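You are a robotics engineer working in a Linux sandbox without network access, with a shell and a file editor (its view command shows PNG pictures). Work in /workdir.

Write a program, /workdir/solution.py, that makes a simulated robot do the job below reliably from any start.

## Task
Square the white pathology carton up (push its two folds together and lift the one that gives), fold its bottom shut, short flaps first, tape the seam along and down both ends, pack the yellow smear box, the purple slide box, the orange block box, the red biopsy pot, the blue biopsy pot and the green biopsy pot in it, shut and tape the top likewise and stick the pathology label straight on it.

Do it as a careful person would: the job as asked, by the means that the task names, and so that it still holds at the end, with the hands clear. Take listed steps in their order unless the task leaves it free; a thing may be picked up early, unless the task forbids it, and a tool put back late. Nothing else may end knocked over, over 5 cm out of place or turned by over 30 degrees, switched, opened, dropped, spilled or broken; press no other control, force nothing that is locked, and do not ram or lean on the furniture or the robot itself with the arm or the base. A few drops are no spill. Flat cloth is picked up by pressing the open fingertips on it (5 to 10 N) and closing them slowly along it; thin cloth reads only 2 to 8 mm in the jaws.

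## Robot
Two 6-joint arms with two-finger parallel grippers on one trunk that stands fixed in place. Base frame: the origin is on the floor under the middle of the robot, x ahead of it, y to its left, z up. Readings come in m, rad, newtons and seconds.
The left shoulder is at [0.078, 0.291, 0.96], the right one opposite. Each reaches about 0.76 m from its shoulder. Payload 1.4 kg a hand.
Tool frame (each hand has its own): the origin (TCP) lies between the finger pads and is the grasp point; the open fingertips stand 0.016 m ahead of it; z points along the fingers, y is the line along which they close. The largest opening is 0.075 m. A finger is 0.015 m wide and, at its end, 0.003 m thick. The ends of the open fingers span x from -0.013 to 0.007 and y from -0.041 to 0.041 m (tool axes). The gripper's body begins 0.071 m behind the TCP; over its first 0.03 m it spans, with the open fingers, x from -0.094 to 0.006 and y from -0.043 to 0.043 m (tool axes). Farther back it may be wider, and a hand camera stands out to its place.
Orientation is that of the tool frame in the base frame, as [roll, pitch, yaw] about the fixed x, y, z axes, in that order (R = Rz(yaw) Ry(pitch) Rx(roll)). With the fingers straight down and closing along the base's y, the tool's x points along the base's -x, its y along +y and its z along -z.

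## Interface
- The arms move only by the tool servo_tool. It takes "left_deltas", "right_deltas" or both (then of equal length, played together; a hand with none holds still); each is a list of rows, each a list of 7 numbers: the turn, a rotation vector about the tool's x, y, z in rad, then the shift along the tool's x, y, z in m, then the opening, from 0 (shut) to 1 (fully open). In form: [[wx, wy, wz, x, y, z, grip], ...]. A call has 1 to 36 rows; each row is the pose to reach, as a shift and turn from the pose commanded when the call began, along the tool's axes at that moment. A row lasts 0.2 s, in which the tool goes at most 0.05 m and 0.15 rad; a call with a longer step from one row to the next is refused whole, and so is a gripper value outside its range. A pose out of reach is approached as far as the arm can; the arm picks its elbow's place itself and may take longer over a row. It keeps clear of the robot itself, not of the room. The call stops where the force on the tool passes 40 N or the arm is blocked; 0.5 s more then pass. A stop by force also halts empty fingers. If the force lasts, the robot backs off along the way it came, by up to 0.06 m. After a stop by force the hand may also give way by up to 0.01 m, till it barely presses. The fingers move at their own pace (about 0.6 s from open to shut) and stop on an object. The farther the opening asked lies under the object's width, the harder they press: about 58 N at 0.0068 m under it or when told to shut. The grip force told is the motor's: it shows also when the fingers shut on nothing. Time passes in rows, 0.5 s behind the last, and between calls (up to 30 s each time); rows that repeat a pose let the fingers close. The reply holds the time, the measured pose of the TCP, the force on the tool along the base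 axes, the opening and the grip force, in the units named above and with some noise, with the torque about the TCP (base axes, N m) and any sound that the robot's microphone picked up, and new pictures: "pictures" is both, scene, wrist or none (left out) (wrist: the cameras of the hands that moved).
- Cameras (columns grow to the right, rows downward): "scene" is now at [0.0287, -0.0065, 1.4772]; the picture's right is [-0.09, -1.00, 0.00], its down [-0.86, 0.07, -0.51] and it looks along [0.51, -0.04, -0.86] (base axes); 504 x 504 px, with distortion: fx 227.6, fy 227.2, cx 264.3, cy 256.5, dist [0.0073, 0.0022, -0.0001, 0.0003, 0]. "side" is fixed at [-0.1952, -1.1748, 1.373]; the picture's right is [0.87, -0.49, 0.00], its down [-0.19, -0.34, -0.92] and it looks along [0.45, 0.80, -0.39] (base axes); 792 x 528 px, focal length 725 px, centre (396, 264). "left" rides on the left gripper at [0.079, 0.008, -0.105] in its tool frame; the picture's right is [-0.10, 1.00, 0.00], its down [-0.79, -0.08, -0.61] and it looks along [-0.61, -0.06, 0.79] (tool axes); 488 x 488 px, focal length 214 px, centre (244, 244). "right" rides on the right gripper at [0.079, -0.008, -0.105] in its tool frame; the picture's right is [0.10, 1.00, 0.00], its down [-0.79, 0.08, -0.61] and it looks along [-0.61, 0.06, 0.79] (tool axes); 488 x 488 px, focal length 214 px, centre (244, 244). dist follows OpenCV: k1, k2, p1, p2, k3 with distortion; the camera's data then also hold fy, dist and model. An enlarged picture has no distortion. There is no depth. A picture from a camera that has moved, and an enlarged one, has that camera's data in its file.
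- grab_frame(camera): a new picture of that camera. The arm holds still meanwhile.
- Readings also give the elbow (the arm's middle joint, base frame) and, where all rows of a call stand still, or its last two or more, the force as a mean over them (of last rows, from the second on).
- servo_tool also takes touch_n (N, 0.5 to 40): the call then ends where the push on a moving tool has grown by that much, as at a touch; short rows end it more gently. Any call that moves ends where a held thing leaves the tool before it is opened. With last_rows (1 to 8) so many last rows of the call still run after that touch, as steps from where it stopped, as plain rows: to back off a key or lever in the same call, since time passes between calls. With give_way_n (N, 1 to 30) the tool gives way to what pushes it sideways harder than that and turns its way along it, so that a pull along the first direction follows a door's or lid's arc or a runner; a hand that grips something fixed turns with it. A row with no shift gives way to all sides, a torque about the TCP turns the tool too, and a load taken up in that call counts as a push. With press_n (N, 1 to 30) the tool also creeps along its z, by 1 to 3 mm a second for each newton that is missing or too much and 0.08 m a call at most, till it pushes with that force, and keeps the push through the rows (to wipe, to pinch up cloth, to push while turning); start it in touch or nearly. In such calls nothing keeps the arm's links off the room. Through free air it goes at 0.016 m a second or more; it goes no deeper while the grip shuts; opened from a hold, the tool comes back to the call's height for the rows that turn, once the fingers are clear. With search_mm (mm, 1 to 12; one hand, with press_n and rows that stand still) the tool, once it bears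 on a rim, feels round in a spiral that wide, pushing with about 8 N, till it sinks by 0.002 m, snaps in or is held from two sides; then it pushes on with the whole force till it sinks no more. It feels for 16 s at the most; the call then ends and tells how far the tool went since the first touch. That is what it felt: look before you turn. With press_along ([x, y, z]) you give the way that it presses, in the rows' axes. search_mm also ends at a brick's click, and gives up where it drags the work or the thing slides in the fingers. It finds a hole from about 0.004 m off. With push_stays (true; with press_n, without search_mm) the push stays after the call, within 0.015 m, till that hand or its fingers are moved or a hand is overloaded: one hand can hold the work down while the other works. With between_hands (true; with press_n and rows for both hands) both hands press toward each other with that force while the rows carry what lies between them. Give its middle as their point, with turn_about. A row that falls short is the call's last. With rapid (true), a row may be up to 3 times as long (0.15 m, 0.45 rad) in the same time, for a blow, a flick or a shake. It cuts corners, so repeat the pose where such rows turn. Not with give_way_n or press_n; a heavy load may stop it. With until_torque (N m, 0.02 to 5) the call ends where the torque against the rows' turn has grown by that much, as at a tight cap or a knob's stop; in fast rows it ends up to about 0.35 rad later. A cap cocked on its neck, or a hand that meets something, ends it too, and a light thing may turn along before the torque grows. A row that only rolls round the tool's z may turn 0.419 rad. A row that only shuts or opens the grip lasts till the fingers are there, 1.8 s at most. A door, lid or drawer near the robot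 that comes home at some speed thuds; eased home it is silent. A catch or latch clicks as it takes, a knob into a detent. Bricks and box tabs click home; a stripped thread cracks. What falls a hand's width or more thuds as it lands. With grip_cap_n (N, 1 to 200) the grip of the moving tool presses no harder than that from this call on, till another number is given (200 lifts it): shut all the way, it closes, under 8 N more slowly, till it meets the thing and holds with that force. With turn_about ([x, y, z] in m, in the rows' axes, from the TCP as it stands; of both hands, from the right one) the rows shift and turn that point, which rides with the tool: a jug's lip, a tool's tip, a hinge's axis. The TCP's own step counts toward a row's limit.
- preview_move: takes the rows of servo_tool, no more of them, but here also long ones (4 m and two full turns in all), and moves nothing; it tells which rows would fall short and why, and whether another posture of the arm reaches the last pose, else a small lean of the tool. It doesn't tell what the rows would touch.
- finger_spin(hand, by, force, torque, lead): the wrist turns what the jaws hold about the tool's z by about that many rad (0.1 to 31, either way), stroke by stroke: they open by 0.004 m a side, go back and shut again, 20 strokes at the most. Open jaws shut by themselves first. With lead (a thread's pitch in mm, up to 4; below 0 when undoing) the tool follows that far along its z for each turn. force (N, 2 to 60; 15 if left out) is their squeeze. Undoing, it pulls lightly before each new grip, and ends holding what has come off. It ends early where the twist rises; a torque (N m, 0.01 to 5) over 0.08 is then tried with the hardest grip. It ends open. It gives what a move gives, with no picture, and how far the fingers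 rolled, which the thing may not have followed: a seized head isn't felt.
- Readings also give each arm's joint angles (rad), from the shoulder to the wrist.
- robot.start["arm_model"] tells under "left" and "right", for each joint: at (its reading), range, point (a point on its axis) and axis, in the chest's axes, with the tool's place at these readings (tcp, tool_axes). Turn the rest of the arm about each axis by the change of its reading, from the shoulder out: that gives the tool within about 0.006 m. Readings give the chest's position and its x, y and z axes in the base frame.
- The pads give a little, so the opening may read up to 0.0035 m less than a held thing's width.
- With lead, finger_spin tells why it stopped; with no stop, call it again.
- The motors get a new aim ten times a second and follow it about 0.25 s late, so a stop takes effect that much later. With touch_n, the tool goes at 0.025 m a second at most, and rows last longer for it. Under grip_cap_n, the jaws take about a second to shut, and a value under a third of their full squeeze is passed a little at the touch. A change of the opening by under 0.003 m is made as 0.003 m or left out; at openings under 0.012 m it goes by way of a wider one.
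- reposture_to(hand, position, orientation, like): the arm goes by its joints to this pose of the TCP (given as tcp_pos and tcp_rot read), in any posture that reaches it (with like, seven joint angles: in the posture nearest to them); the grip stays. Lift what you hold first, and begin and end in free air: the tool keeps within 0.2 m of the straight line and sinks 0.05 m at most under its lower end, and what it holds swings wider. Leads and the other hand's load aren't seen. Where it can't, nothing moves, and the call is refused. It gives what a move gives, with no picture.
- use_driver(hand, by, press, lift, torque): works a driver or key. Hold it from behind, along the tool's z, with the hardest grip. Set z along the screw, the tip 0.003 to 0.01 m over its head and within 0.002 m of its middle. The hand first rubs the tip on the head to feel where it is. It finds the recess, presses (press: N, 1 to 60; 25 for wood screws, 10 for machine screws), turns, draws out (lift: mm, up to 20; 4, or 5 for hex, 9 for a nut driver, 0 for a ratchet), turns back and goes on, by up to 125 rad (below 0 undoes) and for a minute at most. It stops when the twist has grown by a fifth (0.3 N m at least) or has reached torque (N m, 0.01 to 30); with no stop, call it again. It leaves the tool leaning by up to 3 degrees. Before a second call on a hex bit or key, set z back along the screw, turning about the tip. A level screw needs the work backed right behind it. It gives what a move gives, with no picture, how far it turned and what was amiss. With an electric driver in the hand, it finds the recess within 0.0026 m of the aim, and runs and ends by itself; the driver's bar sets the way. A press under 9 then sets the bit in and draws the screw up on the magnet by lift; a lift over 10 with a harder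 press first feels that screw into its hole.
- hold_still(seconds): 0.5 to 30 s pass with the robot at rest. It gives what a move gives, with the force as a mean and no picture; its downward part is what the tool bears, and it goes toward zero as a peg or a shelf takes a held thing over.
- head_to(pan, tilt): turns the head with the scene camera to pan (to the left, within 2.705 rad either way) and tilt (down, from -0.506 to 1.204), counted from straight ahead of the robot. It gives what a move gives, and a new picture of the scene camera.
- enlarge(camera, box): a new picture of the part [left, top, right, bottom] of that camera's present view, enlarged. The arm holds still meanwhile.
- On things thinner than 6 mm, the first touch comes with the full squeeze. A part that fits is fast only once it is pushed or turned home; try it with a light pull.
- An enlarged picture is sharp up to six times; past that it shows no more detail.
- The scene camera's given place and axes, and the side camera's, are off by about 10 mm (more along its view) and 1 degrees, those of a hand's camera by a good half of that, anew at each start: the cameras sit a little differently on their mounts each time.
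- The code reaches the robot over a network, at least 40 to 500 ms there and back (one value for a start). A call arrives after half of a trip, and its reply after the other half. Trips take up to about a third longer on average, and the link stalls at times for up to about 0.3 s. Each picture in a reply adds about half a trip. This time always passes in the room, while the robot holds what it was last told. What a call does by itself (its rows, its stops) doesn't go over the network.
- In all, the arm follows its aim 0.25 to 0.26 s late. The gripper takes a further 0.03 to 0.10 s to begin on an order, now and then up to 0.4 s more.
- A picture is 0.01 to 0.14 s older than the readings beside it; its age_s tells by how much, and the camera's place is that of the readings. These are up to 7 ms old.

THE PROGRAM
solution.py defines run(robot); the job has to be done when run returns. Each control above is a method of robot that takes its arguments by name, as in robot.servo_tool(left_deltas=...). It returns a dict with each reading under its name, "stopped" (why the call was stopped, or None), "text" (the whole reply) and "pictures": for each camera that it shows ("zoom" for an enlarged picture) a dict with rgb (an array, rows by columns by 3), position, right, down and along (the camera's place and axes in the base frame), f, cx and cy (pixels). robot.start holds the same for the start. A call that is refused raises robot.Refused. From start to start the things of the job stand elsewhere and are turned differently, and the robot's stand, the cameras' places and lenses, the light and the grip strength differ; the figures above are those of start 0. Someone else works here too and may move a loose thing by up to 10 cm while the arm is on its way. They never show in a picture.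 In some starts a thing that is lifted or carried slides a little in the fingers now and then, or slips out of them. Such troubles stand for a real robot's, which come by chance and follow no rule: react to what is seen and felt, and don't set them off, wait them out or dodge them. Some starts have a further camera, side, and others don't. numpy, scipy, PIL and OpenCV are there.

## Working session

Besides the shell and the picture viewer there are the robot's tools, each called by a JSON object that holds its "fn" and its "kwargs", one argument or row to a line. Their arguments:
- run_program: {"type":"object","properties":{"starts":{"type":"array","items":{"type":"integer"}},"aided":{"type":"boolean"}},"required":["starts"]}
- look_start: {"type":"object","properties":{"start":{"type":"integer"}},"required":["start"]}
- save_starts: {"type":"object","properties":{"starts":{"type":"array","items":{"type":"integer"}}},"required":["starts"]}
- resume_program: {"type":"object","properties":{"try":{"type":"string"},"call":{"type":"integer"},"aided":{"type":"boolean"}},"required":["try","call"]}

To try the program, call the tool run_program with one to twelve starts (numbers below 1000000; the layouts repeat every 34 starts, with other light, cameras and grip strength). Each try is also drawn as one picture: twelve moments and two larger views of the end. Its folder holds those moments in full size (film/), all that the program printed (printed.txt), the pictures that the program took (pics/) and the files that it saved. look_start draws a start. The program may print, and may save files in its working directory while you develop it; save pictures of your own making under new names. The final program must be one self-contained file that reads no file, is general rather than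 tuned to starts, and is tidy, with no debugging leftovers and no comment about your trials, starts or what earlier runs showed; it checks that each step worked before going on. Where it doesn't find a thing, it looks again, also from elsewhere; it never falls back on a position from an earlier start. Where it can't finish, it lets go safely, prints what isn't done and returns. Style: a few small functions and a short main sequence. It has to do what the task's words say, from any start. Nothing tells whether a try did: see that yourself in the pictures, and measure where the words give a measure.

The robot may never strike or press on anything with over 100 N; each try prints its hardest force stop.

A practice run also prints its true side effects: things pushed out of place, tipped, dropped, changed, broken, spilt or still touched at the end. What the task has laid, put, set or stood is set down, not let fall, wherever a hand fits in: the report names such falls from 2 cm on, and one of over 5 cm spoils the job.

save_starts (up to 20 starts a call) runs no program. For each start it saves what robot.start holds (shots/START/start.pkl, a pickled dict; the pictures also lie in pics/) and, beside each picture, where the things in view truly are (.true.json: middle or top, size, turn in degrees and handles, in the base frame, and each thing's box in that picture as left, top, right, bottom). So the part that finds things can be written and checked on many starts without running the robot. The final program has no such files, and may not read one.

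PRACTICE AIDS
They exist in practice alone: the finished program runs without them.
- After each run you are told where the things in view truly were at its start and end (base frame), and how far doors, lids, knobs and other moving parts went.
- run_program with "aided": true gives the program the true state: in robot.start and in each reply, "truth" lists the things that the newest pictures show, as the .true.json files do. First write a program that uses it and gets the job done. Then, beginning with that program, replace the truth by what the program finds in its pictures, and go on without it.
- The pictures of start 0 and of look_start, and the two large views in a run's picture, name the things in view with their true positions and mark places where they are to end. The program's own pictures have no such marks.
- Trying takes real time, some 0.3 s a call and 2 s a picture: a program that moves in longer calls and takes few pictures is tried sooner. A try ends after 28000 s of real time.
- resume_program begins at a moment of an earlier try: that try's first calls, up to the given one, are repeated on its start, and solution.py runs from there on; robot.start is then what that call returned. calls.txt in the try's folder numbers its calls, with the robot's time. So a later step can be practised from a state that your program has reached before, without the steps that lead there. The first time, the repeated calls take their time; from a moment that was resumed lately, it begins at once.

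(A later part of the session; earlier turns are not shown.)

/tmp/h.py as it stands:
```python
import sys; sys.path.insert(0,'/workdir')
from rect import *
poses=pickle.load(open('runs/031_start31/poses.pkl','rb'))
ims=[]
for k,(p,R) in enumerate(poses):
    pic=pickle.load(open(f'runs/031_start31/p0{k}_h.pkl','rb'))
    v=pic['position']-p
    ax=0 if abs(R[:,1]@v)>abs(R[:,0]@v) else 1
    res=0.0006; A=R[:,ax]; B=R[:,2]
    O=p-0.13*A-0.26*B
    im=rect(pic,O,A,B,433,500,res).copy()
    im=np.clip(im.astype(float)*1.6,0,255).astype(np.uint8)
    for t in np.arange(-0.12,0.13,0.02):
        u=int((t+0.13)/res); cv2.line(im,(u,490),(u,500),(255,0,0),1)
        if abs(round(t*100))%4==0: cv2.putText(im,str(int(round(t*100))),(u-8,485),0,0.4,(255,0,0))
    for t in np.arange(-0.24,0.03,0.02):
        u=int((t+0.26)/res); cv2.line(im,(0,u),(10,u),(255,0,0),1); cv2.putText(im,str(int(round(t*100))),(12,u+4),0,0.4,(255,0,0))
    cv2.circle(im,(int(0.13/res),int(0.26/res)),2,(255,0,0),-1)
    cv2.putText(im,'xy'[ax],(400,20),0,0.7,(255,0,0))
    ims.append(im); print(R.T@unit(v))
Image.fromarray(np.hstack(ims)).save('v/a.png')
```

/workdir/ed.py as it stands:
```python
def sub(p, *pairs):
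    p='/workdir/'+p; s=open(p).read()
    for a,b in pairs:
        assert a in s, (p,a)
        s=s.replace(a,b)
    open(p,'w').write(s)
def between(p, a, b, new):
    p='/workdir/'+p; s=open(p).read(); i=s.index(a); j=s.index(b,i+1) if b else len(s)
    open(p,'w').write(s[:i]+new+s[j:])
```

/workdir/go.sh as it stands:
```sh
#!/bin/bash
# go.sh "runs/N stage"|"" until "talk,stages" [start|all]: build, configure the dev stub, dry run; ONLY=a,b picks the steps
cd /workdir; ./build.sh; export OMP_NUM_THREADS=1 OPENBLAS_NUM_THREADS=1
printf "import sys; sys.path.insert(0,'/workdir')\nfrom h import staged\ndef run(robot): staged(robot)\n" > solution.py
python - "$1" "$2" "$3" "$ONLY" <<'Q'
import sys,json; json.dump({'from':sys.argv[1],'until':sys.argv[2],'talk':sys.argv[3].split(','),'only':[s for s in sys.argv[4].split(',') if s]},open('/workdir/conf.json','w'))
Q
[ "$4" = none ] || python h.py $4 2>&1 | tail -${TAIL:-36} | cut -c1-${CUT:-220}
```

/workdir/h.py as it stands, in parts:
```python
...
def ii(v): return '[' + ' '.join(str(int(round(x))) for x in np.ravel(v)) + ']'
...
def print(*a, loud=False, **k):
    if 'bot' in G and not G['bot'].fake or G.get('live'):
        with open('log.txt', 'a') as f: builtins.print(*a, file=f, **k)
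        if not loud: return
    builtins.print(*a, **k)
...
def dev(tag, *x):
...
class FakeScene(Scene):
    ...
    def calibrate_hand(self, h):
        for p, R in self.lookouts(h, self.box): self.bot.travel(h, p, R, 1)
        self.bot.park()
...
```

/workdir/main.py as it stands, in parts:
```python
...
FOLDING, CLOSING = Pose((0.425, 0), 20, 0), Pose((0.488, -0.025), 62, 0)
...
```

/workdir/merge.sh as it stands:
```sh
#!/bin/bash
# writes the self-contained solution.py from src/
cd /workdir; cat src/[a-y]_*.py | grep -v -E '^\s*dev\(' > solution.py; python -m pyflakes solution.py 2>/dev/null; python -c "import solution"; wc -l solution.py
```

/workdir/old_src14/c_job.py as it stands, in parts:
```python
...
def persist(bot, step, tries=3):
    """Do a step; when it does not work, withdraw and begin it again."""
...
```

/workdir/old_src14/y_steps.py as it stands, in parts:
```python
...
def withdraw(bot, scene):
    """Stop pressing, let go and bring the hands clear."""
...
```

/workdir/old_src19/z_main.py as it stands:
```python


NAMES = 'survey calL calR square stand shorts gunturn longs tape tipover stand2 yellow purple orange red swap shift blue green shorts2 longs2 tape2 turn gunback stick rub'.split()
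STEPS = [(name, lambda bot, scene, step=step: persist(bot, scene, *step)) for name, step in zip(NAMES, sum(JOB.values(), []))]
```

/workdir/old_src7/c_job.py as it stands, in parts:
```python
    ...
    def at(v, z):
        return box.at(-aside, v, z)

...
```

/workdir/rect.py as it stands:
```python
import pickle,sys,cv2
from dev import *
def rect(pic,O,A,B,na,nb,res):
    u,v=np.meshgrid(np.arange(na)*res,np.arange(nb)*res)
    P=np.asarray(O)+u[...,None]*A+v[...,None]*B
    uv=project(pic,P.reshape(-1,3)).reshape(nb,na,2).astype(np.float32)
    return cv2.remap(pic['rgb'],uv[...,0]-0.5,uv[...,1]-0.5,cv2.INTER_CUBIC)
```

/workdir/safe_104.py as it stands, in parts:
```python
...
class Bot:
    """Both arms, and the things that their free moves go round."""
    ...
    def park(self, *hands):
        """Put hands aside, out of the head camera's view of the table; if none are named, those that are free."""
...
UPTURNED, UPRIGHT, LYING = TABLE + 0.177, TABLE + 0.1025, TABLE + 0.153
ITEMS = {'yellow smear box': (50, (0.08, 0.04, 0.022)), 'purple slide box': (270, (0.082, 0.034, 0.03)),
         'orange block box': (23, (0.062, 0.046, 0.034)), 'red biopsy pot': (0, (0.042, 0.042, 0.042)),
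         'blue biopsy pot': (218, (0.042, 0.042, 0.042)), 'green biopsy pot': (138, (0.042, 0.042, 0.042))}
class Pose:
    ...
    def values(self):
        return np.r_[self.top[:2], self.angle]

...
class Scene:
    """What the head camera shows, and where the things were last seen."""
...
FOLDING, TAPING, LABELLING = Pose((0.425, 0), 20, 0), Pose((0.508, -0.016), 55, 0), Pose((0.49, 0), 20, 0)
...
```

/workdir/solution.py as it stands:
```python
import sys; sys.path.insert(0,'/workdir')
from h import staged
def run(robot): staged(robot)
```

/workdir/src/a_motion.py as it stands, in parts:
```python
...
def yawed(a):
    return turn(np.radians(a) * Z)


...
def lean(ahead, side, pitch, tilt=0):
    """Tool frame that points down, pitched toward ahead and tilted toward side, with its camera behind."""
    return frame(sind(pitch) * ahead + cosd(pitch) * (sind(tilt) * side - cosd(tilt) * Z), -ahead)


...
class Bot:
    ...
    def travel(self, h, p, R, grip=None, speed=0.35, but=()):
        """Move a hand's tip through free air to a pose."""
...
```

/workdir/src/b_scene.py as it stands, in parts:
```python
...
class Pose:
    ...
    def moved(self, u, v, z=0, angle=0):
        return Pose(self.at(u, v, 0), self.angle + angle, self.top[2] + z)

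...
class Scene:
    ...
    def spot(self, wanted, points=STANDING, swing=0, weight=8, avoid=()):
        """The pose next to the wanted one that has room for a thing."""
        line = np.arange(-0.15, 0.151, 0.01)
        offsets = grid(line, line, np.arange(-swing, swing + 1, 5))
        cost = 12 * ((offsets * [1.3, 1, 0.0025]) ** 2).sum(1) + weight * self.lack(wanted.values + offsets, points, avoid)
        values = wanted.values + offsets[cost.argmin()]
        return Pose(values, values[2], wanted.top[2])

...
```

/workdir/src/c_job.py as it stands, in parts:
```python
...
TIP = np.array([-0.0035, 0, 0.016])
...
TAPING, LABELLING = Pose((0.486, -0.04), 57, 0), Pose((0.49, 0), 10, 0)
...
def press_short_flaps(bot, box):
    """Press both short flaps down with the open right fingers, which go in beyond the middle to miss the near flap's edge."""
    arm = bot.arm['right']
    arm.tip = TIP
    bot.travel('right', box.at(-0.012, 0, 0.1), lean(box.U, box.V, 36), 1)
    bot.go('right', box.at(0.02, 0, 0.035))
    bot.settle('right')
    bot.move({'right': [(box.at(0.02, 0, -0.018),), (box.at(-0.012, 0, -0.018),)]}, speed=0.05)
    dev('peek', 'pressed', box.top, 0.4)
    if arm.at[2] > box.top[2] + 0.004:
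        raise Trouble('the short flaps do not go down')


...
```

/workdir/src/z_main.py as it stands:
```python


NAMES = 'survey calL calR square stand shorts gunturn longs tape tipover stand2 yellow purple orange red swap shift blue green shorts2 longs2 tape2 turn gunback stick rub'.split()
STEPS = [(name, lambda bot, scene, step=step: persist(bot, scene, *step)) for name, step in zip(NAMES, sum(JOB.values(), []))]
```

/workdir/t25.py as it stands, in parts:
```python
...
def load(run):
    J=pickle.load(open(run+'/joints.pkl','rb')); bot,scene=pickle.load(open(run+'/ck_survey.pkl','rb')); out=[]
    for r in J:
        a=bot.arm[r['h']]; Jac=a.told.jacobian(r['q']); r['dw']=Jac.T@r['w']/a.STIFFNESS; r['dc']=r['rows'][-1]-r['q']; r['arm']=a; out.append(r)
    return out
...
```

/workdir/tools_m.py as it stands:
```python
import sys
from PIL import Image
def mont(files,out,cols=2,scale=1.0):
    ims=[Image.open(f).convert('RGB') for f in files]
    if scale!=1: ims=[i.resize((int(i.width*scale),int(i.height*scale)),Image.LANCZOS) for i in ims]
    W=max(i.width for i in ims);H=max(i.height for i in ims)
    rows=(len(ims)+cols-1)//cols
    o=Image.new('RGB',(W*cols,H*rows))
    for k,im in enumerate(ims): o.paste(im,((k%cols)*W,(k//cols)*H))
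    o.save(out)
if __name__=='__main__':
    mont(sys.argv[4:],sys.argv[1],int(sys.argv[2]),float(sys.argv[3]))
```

```bash
cd /workdir && git -C /workdir status 2>/dev/null | head -2; diff -r old_src19 src
```

```text
diff -r old_src19/a_motion.py src/a_motion.py
78a79,82
> def grid(*lines):
>     return np.stack(np.meshgrid(*lines), -1).reshape(-1, len(lines))
> 
> 
180a185
>         self.limits = np.array([self.told.low + 0.028 * Chain.SHY, self.told.high - 0.035])
249,250c254
<         asked = np.clip(self.wanted + self.lead() + self.trim, self.chain.low + 0.028 * Chain.SHY, self.chain.high - 0.035)
<         return (*self.told.pose(asked), self.grip)
---
>         return (*self.told.pose(np.clip(self.wanted + self.lead() + self.trim, *self.limits)), self.grip)
285c289
<         self.trim = self.trim + error * np.where(error * self.way > 0, 0.9, 0.4)
---
>         trim = self.trim + error * np.where(error * self.way > 0, 0.9, 0.4)
286a291,292
>         least, most = self.limits - self.wanted - self.lead()
>         self.trim = np.clip(trim, np.minimum(least, 0), np.maximum(most, 0))
328c334,338
<         """Send rows of commanded poses (p, R, grip), in as many calls as they need."""
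---
>         """Send rows of commanded poses (p, R, grip), in as many calls as they need; a long first step is divided."""
>         firsts = [(self.arm[h].sent, poses[0]) for h, poses in rows.items()]
>         n = 1 + int(max(max(np.linalg.norm(b[0] - a[0]) / 0.13, np.linalg.norm(turn_of(a[1].T @ b[1])) / 0.4) for a, b in firsts))
>         rows = {h: [(a[0] + t * (b[0] - a[0]), a[1] @ turn(t * turn_of(a[1].T @ b[1])), b[2]) for t in np.arange(1, n) / n] + rows[h]
>                 for h, (a, b) in zip(rows, firsts)}
432c442
<         arm, chance = self.arm[h], np.random.default_rng(0)
---
>         arm, chance = self.arm[h], np.random.default_rng(self.tries)
444,445c454,455
<         def raised(up, back):
<             return np.array([arm.chain.near(p + up * Z - back * R[:, 2], R, q, 8, margin=0.08)[0] for q, p, R in zip(ends, *arm.chain.pose(ends))])
---
>         def shifted(shift, back):
>             return np.array([arm.chain.near(p + shift - back * R[:, 2], R, q, 8, margin=0.08)[0] for q, p, R in zip(ends, *arm.chain.pose(ends))])
448,451c458,462
<         if best[1] > 0.1:
<             best = min([best] + [judged(raised(up, back)) for up in (0, 0.04, 0.08, 0.14) for back in (0, 0.05)], key=lambda way: way[0])
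<         for k in range(500):
<             if best[1] < 0.1 + k / 1000:
---
>         for shifts in (grid([0], [0], [0, 0.04, 0.08, 0.14]), grid([-0.08, 0], [-0.09, 0, 0.09], [0.08, 0.14, 0.2])):
>             if best[1] > 0.1:
>                 best = min([best] + [judged(shifted(shift, back)) for shift in shifts for back in (0, 0.05)], key=lambda way: way[0])
>         for k in range(1000):
>             if best[1] < min(0.1 + k / 1000, 0.6):
diff -r old_src19/b_scene.py src/b_scene.py
47,50d46
< def grid(*lines):
<     return np.stack(np.meshgrid(*lines), -1).reshape(-1, len(lines))
< 
< 
384c380
<         with contextlib.suppress(Unseen):
---
>         with contextlib.suppress(Trouble):
510c506,507
<             return values if share > 0.52 and self.coloured(view, Pose(values, values[2], top).spread(0.45 * patch(*size[:2])), hue) > 0.25 else None
---
>             faces = [Pose(values, values[2], z).spread(0.45 * patch(*size[:2])) for z in (top, top - size[2])]
>             return values if share > 0.52 and max(self.coloured(view, face, hue) for face in faces) > 0.25 else None
diff -r old_src19/c_job.py src/c_job.py
6c6,7
< FOLDING, TAPING, LABELLING = Pose((0.425, 0), 20, 0), Pose((0.485, -0.025), 62, 0), Pose((0.49, 0), 10, 0)
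---
> FOLDING, CLOSING = Pose((0.425, 0), 20, 0), Pose((0.488, -0.025), 62, 0)
> TAPING, LABELLING = Pose((0.486, -0.04), 57, 0), Pose((0.49, 0), 10, 0)
101c102
<     for inward in (0.001, 0.005, 0.01, 0.016):
---
>     for inward in (0.001, 0.005, 0.01, 0.015, 0.021):
106c107
<     bot.go('left', pl - 0.012 * flat.V, speed=0.015)
---
>     bot.go('left', pl - 0.004 * flat.V, speed=0.015)
173a175,176
>         scene.expect_box(goal)
>         bot.park()
176,178c179,180
<         withdraw(bot)
<     scene.expect_box(goal)
<     bot.park()
---
>         with contextlib.suppress(Trouble):
>             withdraw(bot)
203a206
>         scene.find_box()
222d224
<     scene.find_box()
309c311
<         return box.at(0.0765 * side, 0.045 * end, 0) + 0.048 * along - back * R[:, 2], R
---
>         return box.at(0.0765 * side, (0.045 if pitch > 30 else 0.086) * end, 0) + 0.048 * along - back * R[:, 2], R
328c330,331
<         ways = [(h, end, side * end, pitch) for pitch in (48, 33, 65, 85) for side in (1, -1) for h, end in ENDS]
---
>         pitches = (20, 10, 28) if min(scene.flaps[[FAR, NEAR]]) > 25 else (48, 33, 65, 85)
>         ways = [(h, end, side * end, pitch) for pitch in pitches for side in (1, -1) for h, end in ENDS]
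374c377
<     shift_box(bot, scene, TAPING)
---
>     shift_box(bot, scene, CLOSING, 0.025 + 0.02 * (max(scene.flaps[[FAR, NEAR]]) > 25))
diff -r old_src19/d_tape.py src/d_tape.py
191c191
<     shift_box(bot, scene, TAPING, 0.03)
---
>     shift_box(bot, scene, TAPING, 0.035)
diff -r old_src19/e_pack.py src/e_pack.py
8c8
<           'orange block box': (0.032, -0.074, 38, 13, 0), 'red biopsy pot': (-0.033, -0.072, 37, -12, 0),
---
>           'orange block box': (0.032, -0.078, 38, 13, 0), 'red biopsy pot': (-0.033, -0.072, 37, -12, 0),
```

```bash
cd /workdir && sed -n '/== green/,/== longs2/p' runs/113_start123/log.txt | cut -c1-200; awk '$1>=858 && $1<=868 || $1>=892 && $1<=899 || $1>=920 && $1<=930' runs/113_start123/trace.txt | cut -c1-170; grep -h "pressed" runs/113_start*/log.txt | grep -o "pressed[^b]*" | tr '\n' ' '; grep -h "press_sh" runs/11[23]_start*/trace.txt | grep -v "w75 .*xx" | awk '{k=$3; if (k!=p && p ~ /press_sh/) print l; p=k; l=$0}' | grep "e\[" | awk '{print $2,$3,$6,$7,$8}' | sed 's/F.*//' | grep -E ":154[01]|:153[6]" | sort | awk '{printf "%s ", $0; if (NR%4==0) print ""}' | head -40
```

```text
== green 777
   143 ploughed  btf=1 ftf=0 ltf=83 lw=89 rbf=90 rtf=-1 rw=89 [0.355, -0.01, 0.792] 99.0 90 r[-2 -11 -2]
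   146 ploughed  btf=1 ftf=0 lbf=90 ltf=42 lw=89 rtf=86 rw=89 [0.354, -0.006, 0.792] 98.0 90 l[-1 5 -1]
   149 overfolded  bw=91 lbf=90 ltf=130 lw=89 rbf=90 rtf=130 rw=89 [0.354, -0.006, 0.792] 98.0 90 l[-3 7 -1] r[-3 -4 1]

== shorts2 832
   way 7 left [1, 1, 48]
   157 pressed l[4 4 3]   RETRY 867 longs2 fold_lon:1569 fold_lon:1552 press_sh:1542 the short flaps do not go down
   161 pressed l[3 3 1]   RETRY 898 longs2 fold_lon:1569 fold_lon:1552 press_sh:1542 the short flaps do not go down
   way 7 left [1, 1, 48]
   168 pressed l[1 -2 3]   169 84  bbf=90 btf=79 bw=91 ftf=-1 rbf=90 rtf=89 rw=89 [0.444, -0.109, 0.793] 149.0 90 l[-1 -3 3]
   172 84  btf=44 bw=91 fbf=90 ftf=80 rbf=90 rtf=89 rw=89 [0.439, -0.111, 0.793] 147.0 90 l[0 -1 1]

== longs2 974
858 longs2 pinch:1483 l[395 106 908]e[-1 0 0]F[0 0 0]w38 q[51 -8 274 -74 154 0][0 0 0 0 1 1] 
859 longs2 pinch:1484 l[443 78 887]e[-1 1 0]F[0 0 0]w38 q[52 21 255 -85 155 0][0 0 1 -1 1 0] 
860 longs2 pinch:1485 l[446 78 890]e[2 1 3]F[0 0 0]w3 q[52 21 254 -85 156 1][0 0 0 -1 2 1] 
861 longs2 press_sh:1536 r[492 -106 945]e[18 -63 3]F[0 0 0]w75 q[37 38 151 69 131 -43][-13 -3 1 5 3 5] 
862 longs2 press_sh:1536 r[471 -41 943]e[-2 2 0]F[0 0 0]w75 q[50 40 150 64 129 -48][1 0 0 0 0 0] 
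863 longs2 press_sh:1537 r[489 -18 874]e[-1 -2 -3]F[0 0 0]w75 q[53 56 154 44 130 -45][0 0 0 0 0 0] 
864 longs2 press_sh:1538 r[490 -16 876]e[0 -1 -2]F[0 0 0]w75 q[53 56 153 44 130 -44][0 0 0 0 0 0] 
865 longs2 press_sh:1538 r[491 -15 878]e[2 1 1]F[0 0 0]w75 q[53 56 153 44 131 -45][0 0 0 0 0 -1] 
866 longs2 press_sh:1539 r[498 -13 867]e[25 30 42]F[0 0 0]w74 q[51 51 176 11 125 -47][2 -4 -3 -10 -3 1] 
868 longs2 release:385 l[449 82 890]e[0 1 0]F[0 0 0]w22 q[52 21 254 -85 158 1][0 0 0 0 0 0] 
892 longs2 pinch:1485 l[450 65 889]e[0 -1 1]F[0 0 0]w3 q[55 25 250 -83 159 1][0 0 0 -1 -1 -1] 
893 longs2 press_sh:1536 r[497 -117 945]e[15 -63 3]F[0 0 0]w75 q[33 39 149 72 129 -48][-13 -3 2 5 3 5] 
894 longs2 press_sh:1536 r[480 -52 943]e[-2 2 0]F[0 0 0]w75 q[46 42 148 66 125 -53][1 -1 1 -1 0 0] 
895 longs2 press_sh:1537 r[496 -28 874]e[-2 -2 -3]F[0 0 0]w75 q[50 57 152 46 128 -49][0 0 1 -1 0 0] 
896 longs2 press_sh:1538 r[498 -26 878]e[0 0 0]F[0 0 0]w75 q[50 57 151 46 127 -49][0 0 0 0 0 0] 
897 longs2 press_sh:1539 r[504 -25 866]e[22 29 42]F[0 0 0]w73 q[47 52 172 16 121 -52][1 -4 -4 -8 -5 1] 
899 longs2 release:385 l[453 69 889]e[0 0 0]F[0 0 0]w22 q[54 25 250 -83 160 0][0 0 0 0 0 0] 
920 longs2 pinch:1484 l[490 40 889]e[-2 1 -2]F[0 0 0]w38 q[55 44 174 24 159 0][0 0 1 0 1 0] 
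921 longs2 pinch:1485 l[494 38 893]e[3 -1 2]F[0 0 0]w3 q[56 44 173 23 160 0][0 0 0 -1 2 0] 
922 longs2 shift_bo:1526 l[484 59 894]e[3 -4 4]F[0 0 0]w3 q[53 37 184 19 160 3][1 0 0 -2 1 1] 
923 longs2 release:385 l[484 58 894]e[3 -5 3]F[0 0 0]w30 q[53 37 183 19 160 3][1 0 0 -2 0 1] 
924 longs2 release:386 l[484 58 894]e[3 -5 3]F[0 0 0]w30 q[53 37 183 19 160 3][1 0 0 -2 0 1] 
925 longs2 let_go:1492 l[446 81 940]e[1 -1 5]F[0 0 0]w30 q[53 16 191 33 161 4][0 -1 0 0 1 1] 
930 longs2 pinch:1483 l[393 102 907]e[-2 1 -1]F[0 0 0]w38 q[56 -7 273 -74 161 2][0 -1 1 0 0 0] 
pressed l[1 -2 1]   46 84   pressed l[3 0 3]   152 84   pressed l[0 -3 2]   46 84   pressed l[4 -1 2]   150 84   pressed l[0 -7 5]   51 84   pressed l[2 1 -2]   156 84   pressed l[1 -4 1]   52 84   pressed r[6 15 13]   159 84   pressed r[4 11 9]   53 84   pressed l[5 -1 5]   168 84   pressed l[4 -7 9]   57 84   pressed l[2 0 2]   52 84   pressed l[4 4 3]   RETRY 867 longs2 fold_lon:1569 fold_lon:1552 press_sh:1542 the short flaps do not go down pressed l[3 3 1]   RETRY 898 longs2 fold_lon:1569 fold_lon:1552 press_sh:1542 the short flaps do not go down pressed l[1 -2 3]   169 84   pressed r[3 11 7]   50 84   pressed l[3 1 2]   157 84   pressed l[2 -2 4]   59 84   pressed r[4 14 13]   164 84   pressed l[3 -1 3]   58 84   pressed r[4 16 9]   162 84   pressed l[3 -2 4]   54 84   pressed l[3 -2 2]   162 84   pressed l[-2 -9 11]   61 84   longs press_sh:1536 1009]e[-3 1 -8] longs press_sh:1536 1011]e[2 -1 -6] longs press_sh:1536 1011]e[4 -2 -6] longs press_sh:1536 1012]e[-3 3 -5] 
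longs press_sh:1536 1013]e[-3 0 -4] longs press_sh:1536 1013]e[-3 1 -4] longs press_sh:1536 1014]e[-1 2 -3] longs press_sh:1536 1014]e[-3 1 -3] 
longs press_sh:1536 1014]e[2 0 -3] longs press_sh:1536 1015]e[-2 3 -2] longs press_sh:1536 1023]e[2 -3 6] longs press_sh:1536 1037]e[-4 -2 20] 
longs2 press_sh:1536 937]e[-5 5 -6] longs2 press_sh:1536 940]e[0 2 -3] longs2 press_sh:1536 941]e[-1 2 -1] longs2 press_sh:1536 941]e[0 3 -1] 
longs2 press_sh:1536 942]e[0 2 0] longs2 press_sh:1536 943]e[-1 3 1] longs2 press_sh:1536 943]e[-2 2 0] longs2 press_sh:1536 943]e[-2 2 0] 
longs2 press_sh:1536 943]e[1 2 0] longs2 press_sh:1536 944]e[-3 4 1] longs2 press_sh:1536 944]e[0 4 2] longs2 press_sh:1536 946]e[-1 0 3] 
```

```bash
cd /workdir && ls runs/113_start123/p15[2-9]*png runs/113_start123/p16[0-8]*png; python tools_m.py /tmp/a.png 3 0.8 runs/113_start123/p156_*.png runs/113_start123/p157_*.png runs/113_start123/p161_*.png runs/113_start123/p168_*.png runs/113_start123/p158_*.png runs/113_start123/p167_*.png; python - <<'E'
import glob,pickle
from h import *
for f in sorted(glob.glob('runs/113_start123/p1[56]?_fit_carton2.pkl')):
    x=pickle.load(open(f,'rb')); T=x['truth']; t=T.get('C')
    print(f[-20:-16],x['stage'],'fit',ii(x['values']*[1000,1000,1,1,1,1,1,1]), t and (ii(np.array(t['centre'][:2])*1000+76.5*yawed(t['yaw']-90)[:2,0]), t['yaw']-90), {k[2:]:round(v['now']) for k,v in T.items() if 'now' in v and 'top' in k})
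E
grep -h "press_sh" runs/113_start*/trace.txt | grep ":1539" | awk '{print $2,$6,$7,$8}' | sed 's/F.*//' | tr '\n' ';'
```

```text
runs/113_start123/p152_fit_carton2.png
runs/113_start123/p153_fit_carton2.png
runs/113_start123/p154_fit_carton2.png
runs/113_start123/p155_fit_carton2.png
runs/113_start123/p156_fit_carton2.png
runs/113_start123/p157_pressed.png
runs/113_start123/p158_fit_carton2.png
runs/113_start123/p159_fit_carton2.png
runs/113_start123/p160_fit_carton2.png
runs/113_start123/p161_pressed.png
runs/113_start123/p162_fit_carton2.png
runs/113_start123/p163_fit_carton2.png
runs/113_start123/p164_fit_carton2.png
runs/113_start123/p165_fit_carton2.png
runs/113_start123/p166_fit_carton2.png
runs/113_start123/p167_fit_carton2.png
runs/113_start123/p168_pressed.png
p150 shorts2 fit [431 6 8 1 0 70 1 70] ('[430 5]', 8.0) {}
p151 longs2 fit [431 6 8 1 0 68 -1 69] ('[430 5]', 8.0) {}
p152 longs2 fit [431 6 8 1 0 68 1 69] ('[430 5]', 8.0) {}
p153 longs2 fit [431 6 8 1 0 68 1 69] ('[430 5]', 8.0) {'back top flap': 1, 'right top flap': 71, 'front top flap': 0, 'left top flap': 70}
p154 longs2 fit [479 -33 59 1 -1 69 3 69] ('[483 -33]', 59.0) {'back top flap': 0, 'right top flap': 70, 'front top flap': 0, 'left top flap': 70}
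p155 longs2 fit [479 -33 59 1 -1 69 4 69] ('[483 -33]', 59.0) {'back top flap': 0, 'right top flap': 70, 'front top flap': 0, 'left top flap': 70}
p156 longs2 fit [479 -33 59 1 -1 69 3 69] ('[483 -33]', 59.0) {'right top flap': 70, 'back top flap': 0, 'front top flap': 0}
p158 longs2 fit [488 -43 61 1 0 69 0 67] ('[491 -44]', 61.0) {}
p159 longs2 fit [488 -43 61 1 0 69 0 67] ('[491 -44]', 61.0) {}
p160 longs2 fit [488 -44 61 1 0 69 0 67] ('[491 -44]', 61.0) {'right top flap': 70, 'back top flap': 1, 'front top flap': -2}
p162 longs2 fit [492 -50 59 1 1 69 0 66] ('[495 -50]', 59.0) {}
p163 longs2 fit [492 -50 59 1 1 69 0 66] ('[495 -50]', 59.0) {}
p164 longs2 fit [492 -50 59 1 1 69 0 66] ('[495 -50]', 59.0) {'back top flap': 2, 'right top flap': 70, 'front top flap': -1, 'left top flap': 67}
p165 longs2 fit [483 -34 62 1 0 69 0 66] ('[487 -34]', 62.0) {'back top flap': 0, 'right top flap': 70, 'front top flap': -1, 'left top flap': 67}
p166 longs2 fit [483 -34 62 1 0 69 0 66] ('[487 -34]', 62.0) {'back top flap': 0, 'right top flap': 70, 'front top flap': -1, 'left top flap': 67}
p167 longs2 fit [483 -34 62 1 0 69 0 66] ('[487 -34]', 62.0) {'right top flap': 70, 'back top flap': 0, 'front top flap': -1}
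longs 908]e[3 17 9];longs2 844]e[19 14 19];longs 909]e[1 11 10];longs2 838]e[6 15 14];longs 907]e[1 14 8];longs2 838]e[5 17 13];longs 907]e[2 10 8];longs2 838]e[6 15 13];longs 908]e[4 11 9];longs2 837]e[4 15 12];longs 908]e[6 18 9];longs 909]e[2 11 10];longs2 867]e[25 30 42];longs2 866]e[22 29 42];longs2 837]e[2 19 13];longs 906]e[3 11 7];longs2 837]e[3 15 12];longs 908]e[2 10 9];longs2 837]e[4 14 13];longs 908]e[2 12 9];longs2 834]e[4 16 9];longs 908]e[3 14 9];longs2 839]e[5 17 15];longs 909]e[9 17 10];
```

View /tmp/a.png

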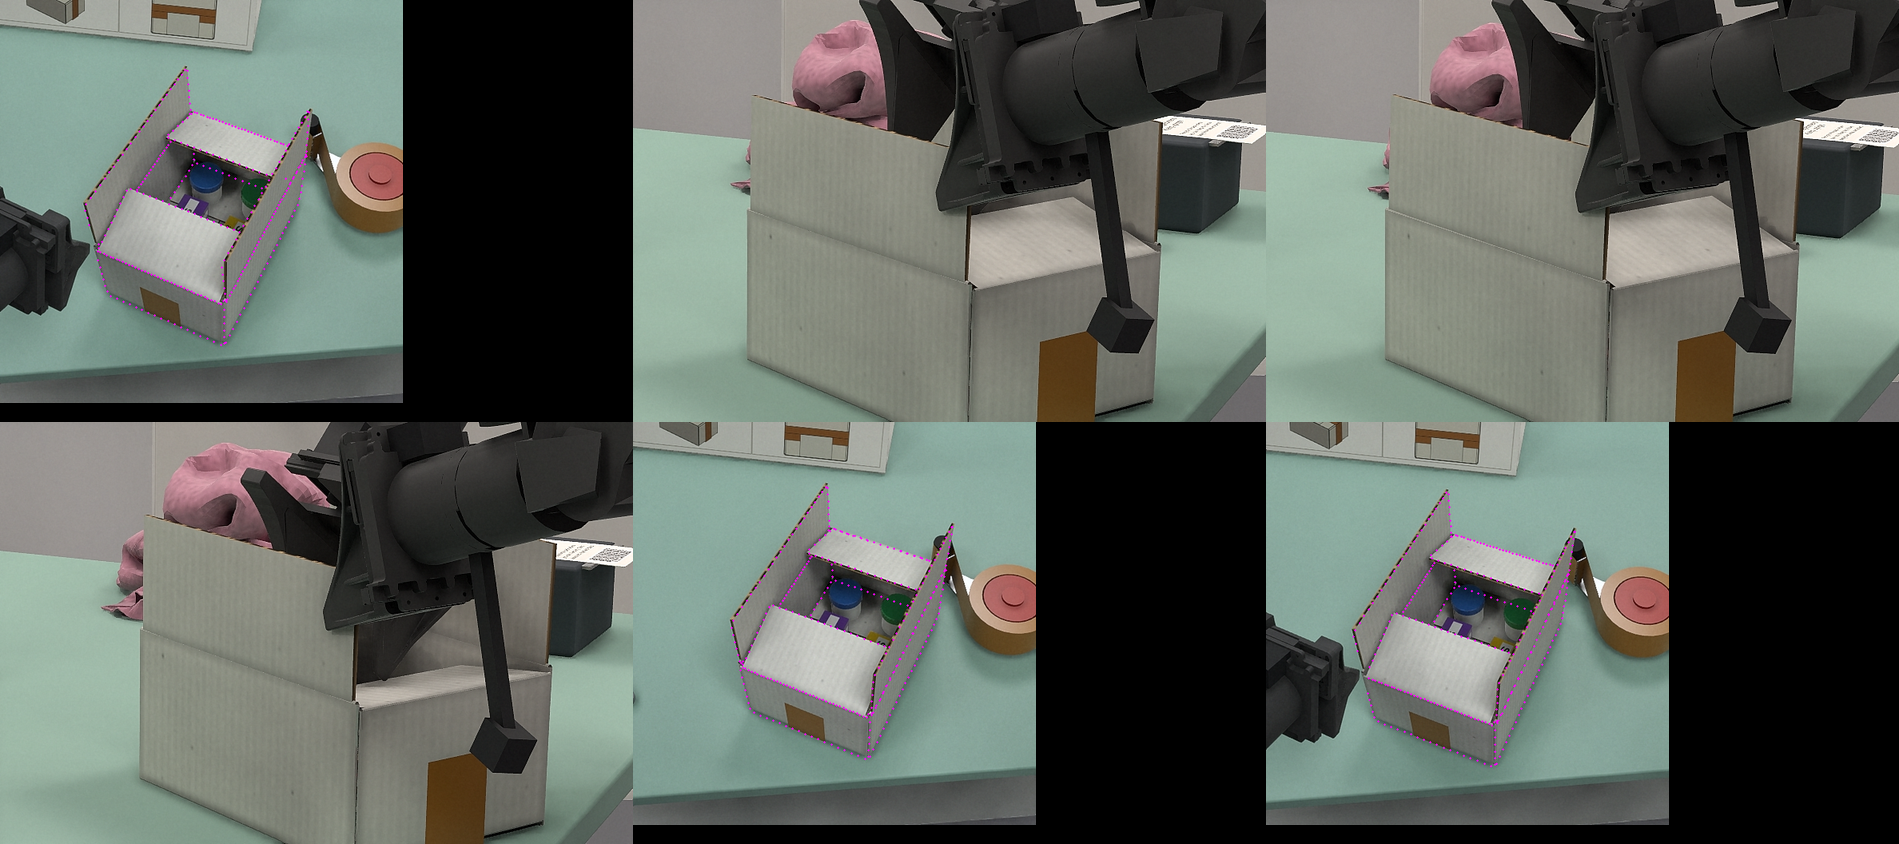

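```bash
cd /workdir && python - <<'E'
from ed import *
sub('src/c_job.py',("""    arm = bot.arm['right']
    arm.tip = TIP
    bot.travel('right', box.at(-0.012, 0, 0.1), lean(box.U, box.V, 36), 1)
""","""    arm, box = bot.arm['right'], box.moved(0, (0, 0.005, -0.005)[bot.tries % 3])
    arm.tip = TIP
    bot.travel('right', box.at(-0.012, 0, 0.1), lean(box.U, box.V, 36), 1)
"""))
E
cat >> src/z_main.py <<'E'


def wiggle(bot, scene):
    for place in (TAPING.moved(-0.04, 0.05, 0, -15), TAPING, TAPING.moved(0.02, -0.06, 0, 12), TAPING, TAPING.moved(0.06, 0.03, 0, -30), TAPING):
        try:
            persist(bot, scene, shift_box, place, 0.02)
        except Trouble:
            pass
        dev('say', 'at', (scene.box.values - scene.spot(place).values) * [1000, 1000, 1], scene.flaps)
E
ONLY=wiggle ./go.sh "runs/113_start132 longs" wiggle all 30
```

```text
== wiggle more way0=7@l[1 1 20] detour=0.9@pinch:1489 lgap=0.093@let_go:1498 lslack=0.219@let_go:1498 more way4=7@l[1 1 20] more way5=7@l[1 1 20] more way6=7@l[1 1 20] more way7=7@l[1 1 20] more way8=7@l[1 1 20] 2.5s
```

{"fn": "resume_program", "kwargs": {
  "try": "113_start132",
  "call": 595,
  "aided": true
}}

```text
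start 132: the program ran to its end; ended at 1169 s after 140 calls; force stops 0; side effects: none; picture: runs/114_start132/film.png
truly, at the start (base frame, m): white pathology carton middle [0.38, 0.149, 0.742], turned -118.0 degrees; yellow smear box middle [0.458, 0.537, 0.755], turned 161.0 degrees; white pathology carton inside top [0.34, 0.17, 0.818], turned -118.0 degrees; purple slide box middle [0.397, 0.378, 0.759], turned 162.0 degrees; orange block box middle [0.427, 0.458, 0.761], turned 155.0 degrees; red biopsy pot middle [0.308, 0.412, 0.765], turned 159.0 degrees; blue biopsy pot middle [0.339, 0.492, 0.765], turned 159.0 degrees; green biopsy pot middle [0.369, 0.571, 0.765], turned 159.0 degrees; pathology label middle [0.382, -0.413, 0.815], turned -72.0 degrees; white pathology carton back wall middle [0.31, 0.016, 0.751], turned to 178.0 degrees (shut 90.0, open 0.0); white pathology carton back bottom flap middle [0.231, 0.058, 0.751], turned to 0.0 degrees (shut 90.0, open 0.0); white pathology carton back top flap middle [0.388, -0.025, 0.751], turned to 0.0 degrees (shut 90.0, open 0.0); white pathology carton front bottom flap middle [0.301, 0.19, 0.742], turned to 0.0 degrees (shut 90.0, open 0.0); white pathology carton left wall middle [0.396, 0.18, 0.748], turned to 2.0 degrees (shut 90.0, open 0.0); white pathology carton front top flap middle [0.458, 0.107, 0.742], turned to 0.0 degrees (shut 90.0, open 0.0); white pathology carton left bottom flap middle [0.321, 0.22, 0.748], turned to 0.0 degrees (shut 90.0, open 0.0)
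truly, at the end (base frame, m): white pathology carton middle [0.437, -0.101, 0.866], turned -35.0 degrees; yellow smear box middle [0.458, 0.537, 0.755], turned 161.0 degrees; white pathology carton inside top [0.48, -0.037, 0.911], turned -35.0 degrees; purple slide box middle [0.397, 0.378, 0.759], turned 162.0 degrees; orange block box middle [0.427, 0.458, 0.761], turned 155.0 degrees; red biopsy pot middle [0.308, 0.412, 0.765], turned 159.0 degrees; blue biopsy pot middle [0.339, 0.492, 0.765], turned 159.0 degrees; green biopsy pot middle [0.369, 0.571, 0.765], turned 159.0 degrees; pathology label middle [0.382, -0.413, 0.815], turned -72.0 degrees; white pathology carton left bottom flap middle [0.42, 0.005, 0.916], turned to 86.5 degrees (shut 90.0, open 0.0); white pathology carton left wall middle [0.388, 0.026, 0.866], turned to 89.9 degrees (shut 90.0, open 0.0); white pathology carton back bottom flap middle [0.509, 0.004, 0.945], turned to 43.4 degrees (shut 90.0, open 0.0); white pathology carton front bottom flap middle [0.452, -0.078, 0.944], turned to 45.0 degrees (shut 90.0, open 0.0); white pathology carton back wall middle [0.524, 0.026, 0.866], turned to 90.1 degrees (shut 90.0, open 0.0); white pathology carton left top flap middle [0.388, 0.026, 0.782], turned to -0.0 degrees (shut 90.0, open 0.0); white pathology carton right bottom flap middle [0.541, -0.079, 0.916], turned to 86.4 degrees (shut 90.0, open 0.0)
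truly, parts that move: white pathology carton back wall turns from 90 (shut) to 0 (open) degrees: 178 at the start, 45 to 178 on the way, 90.1 at the end; white pathology carton back bottom flap turns from 90 (shut) to 0 (open) degrees: 0 at the start, -8.8 to 83.4 on the way, 43.4 at the end; white pathology carton back top flap turns from 90 (shut) to 0 (open) degrees: 0 at the start, -0.2 to 2.4 on the way, -0.2 at the end; white pathology carton front bottom flap turns from 90 (shut) to 0 (open) degrees: 0 at the start, -0.2 to 81.4 on the way, 45 at the end; white pathology carton left wall turns from 90 (shut) to 0 (open) degrees: 2 at the start, 2 to 135 on the way, 89.9 at the end; white pathology carton front top flap turns from 90 (shut) to 0 (open) degrees: 0 at the start, -0.2 to 1.4 on the way, 0.1 at the end; white pathology carton left bottom flap turns from 90 (shut) to 0 (open) degrees: 0 at the start, 0 to 137.8 on the way, 86.5 at the end; white pathology carton left top flap turns from 90 (shut) to 0 (open) degrees: 0 at the start, 0 to 0 on the way, -0 at the end
```

```bash
cd /workdir && cat runs/114_start132/log.txt | cut -c1-160
```

```text
   way 7 left [1, 1, 20]
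   at [ 2.672 -4.954 -0.598] [44.041 86.24  45.431 86.089]
   way 7 left [1, 1, 20]
   at [-5.272 -3.504 -1.094] [43.484 85.191 45.111 85.364]
   way 7 left [1, 1, 20]
   at [-1.98   2.882 -0.417] [42.259 86.631 45.017 86.206]
   way 7 left [1, 1, 20]
   at [-1.275 -3.79  -0.293] [42.247 85.11  45.075 84.987]
   way 7 left [1, 1, 20]
   at [ 3.955 -1.503 -0.036] [40.96  86.366 45.778 85.47 ]
   way 7 left [1, 1, 20]
   at [-7.717  3.375 -1.562] [41.703 85.467 44.995 85.282]

== wiggle 735
```

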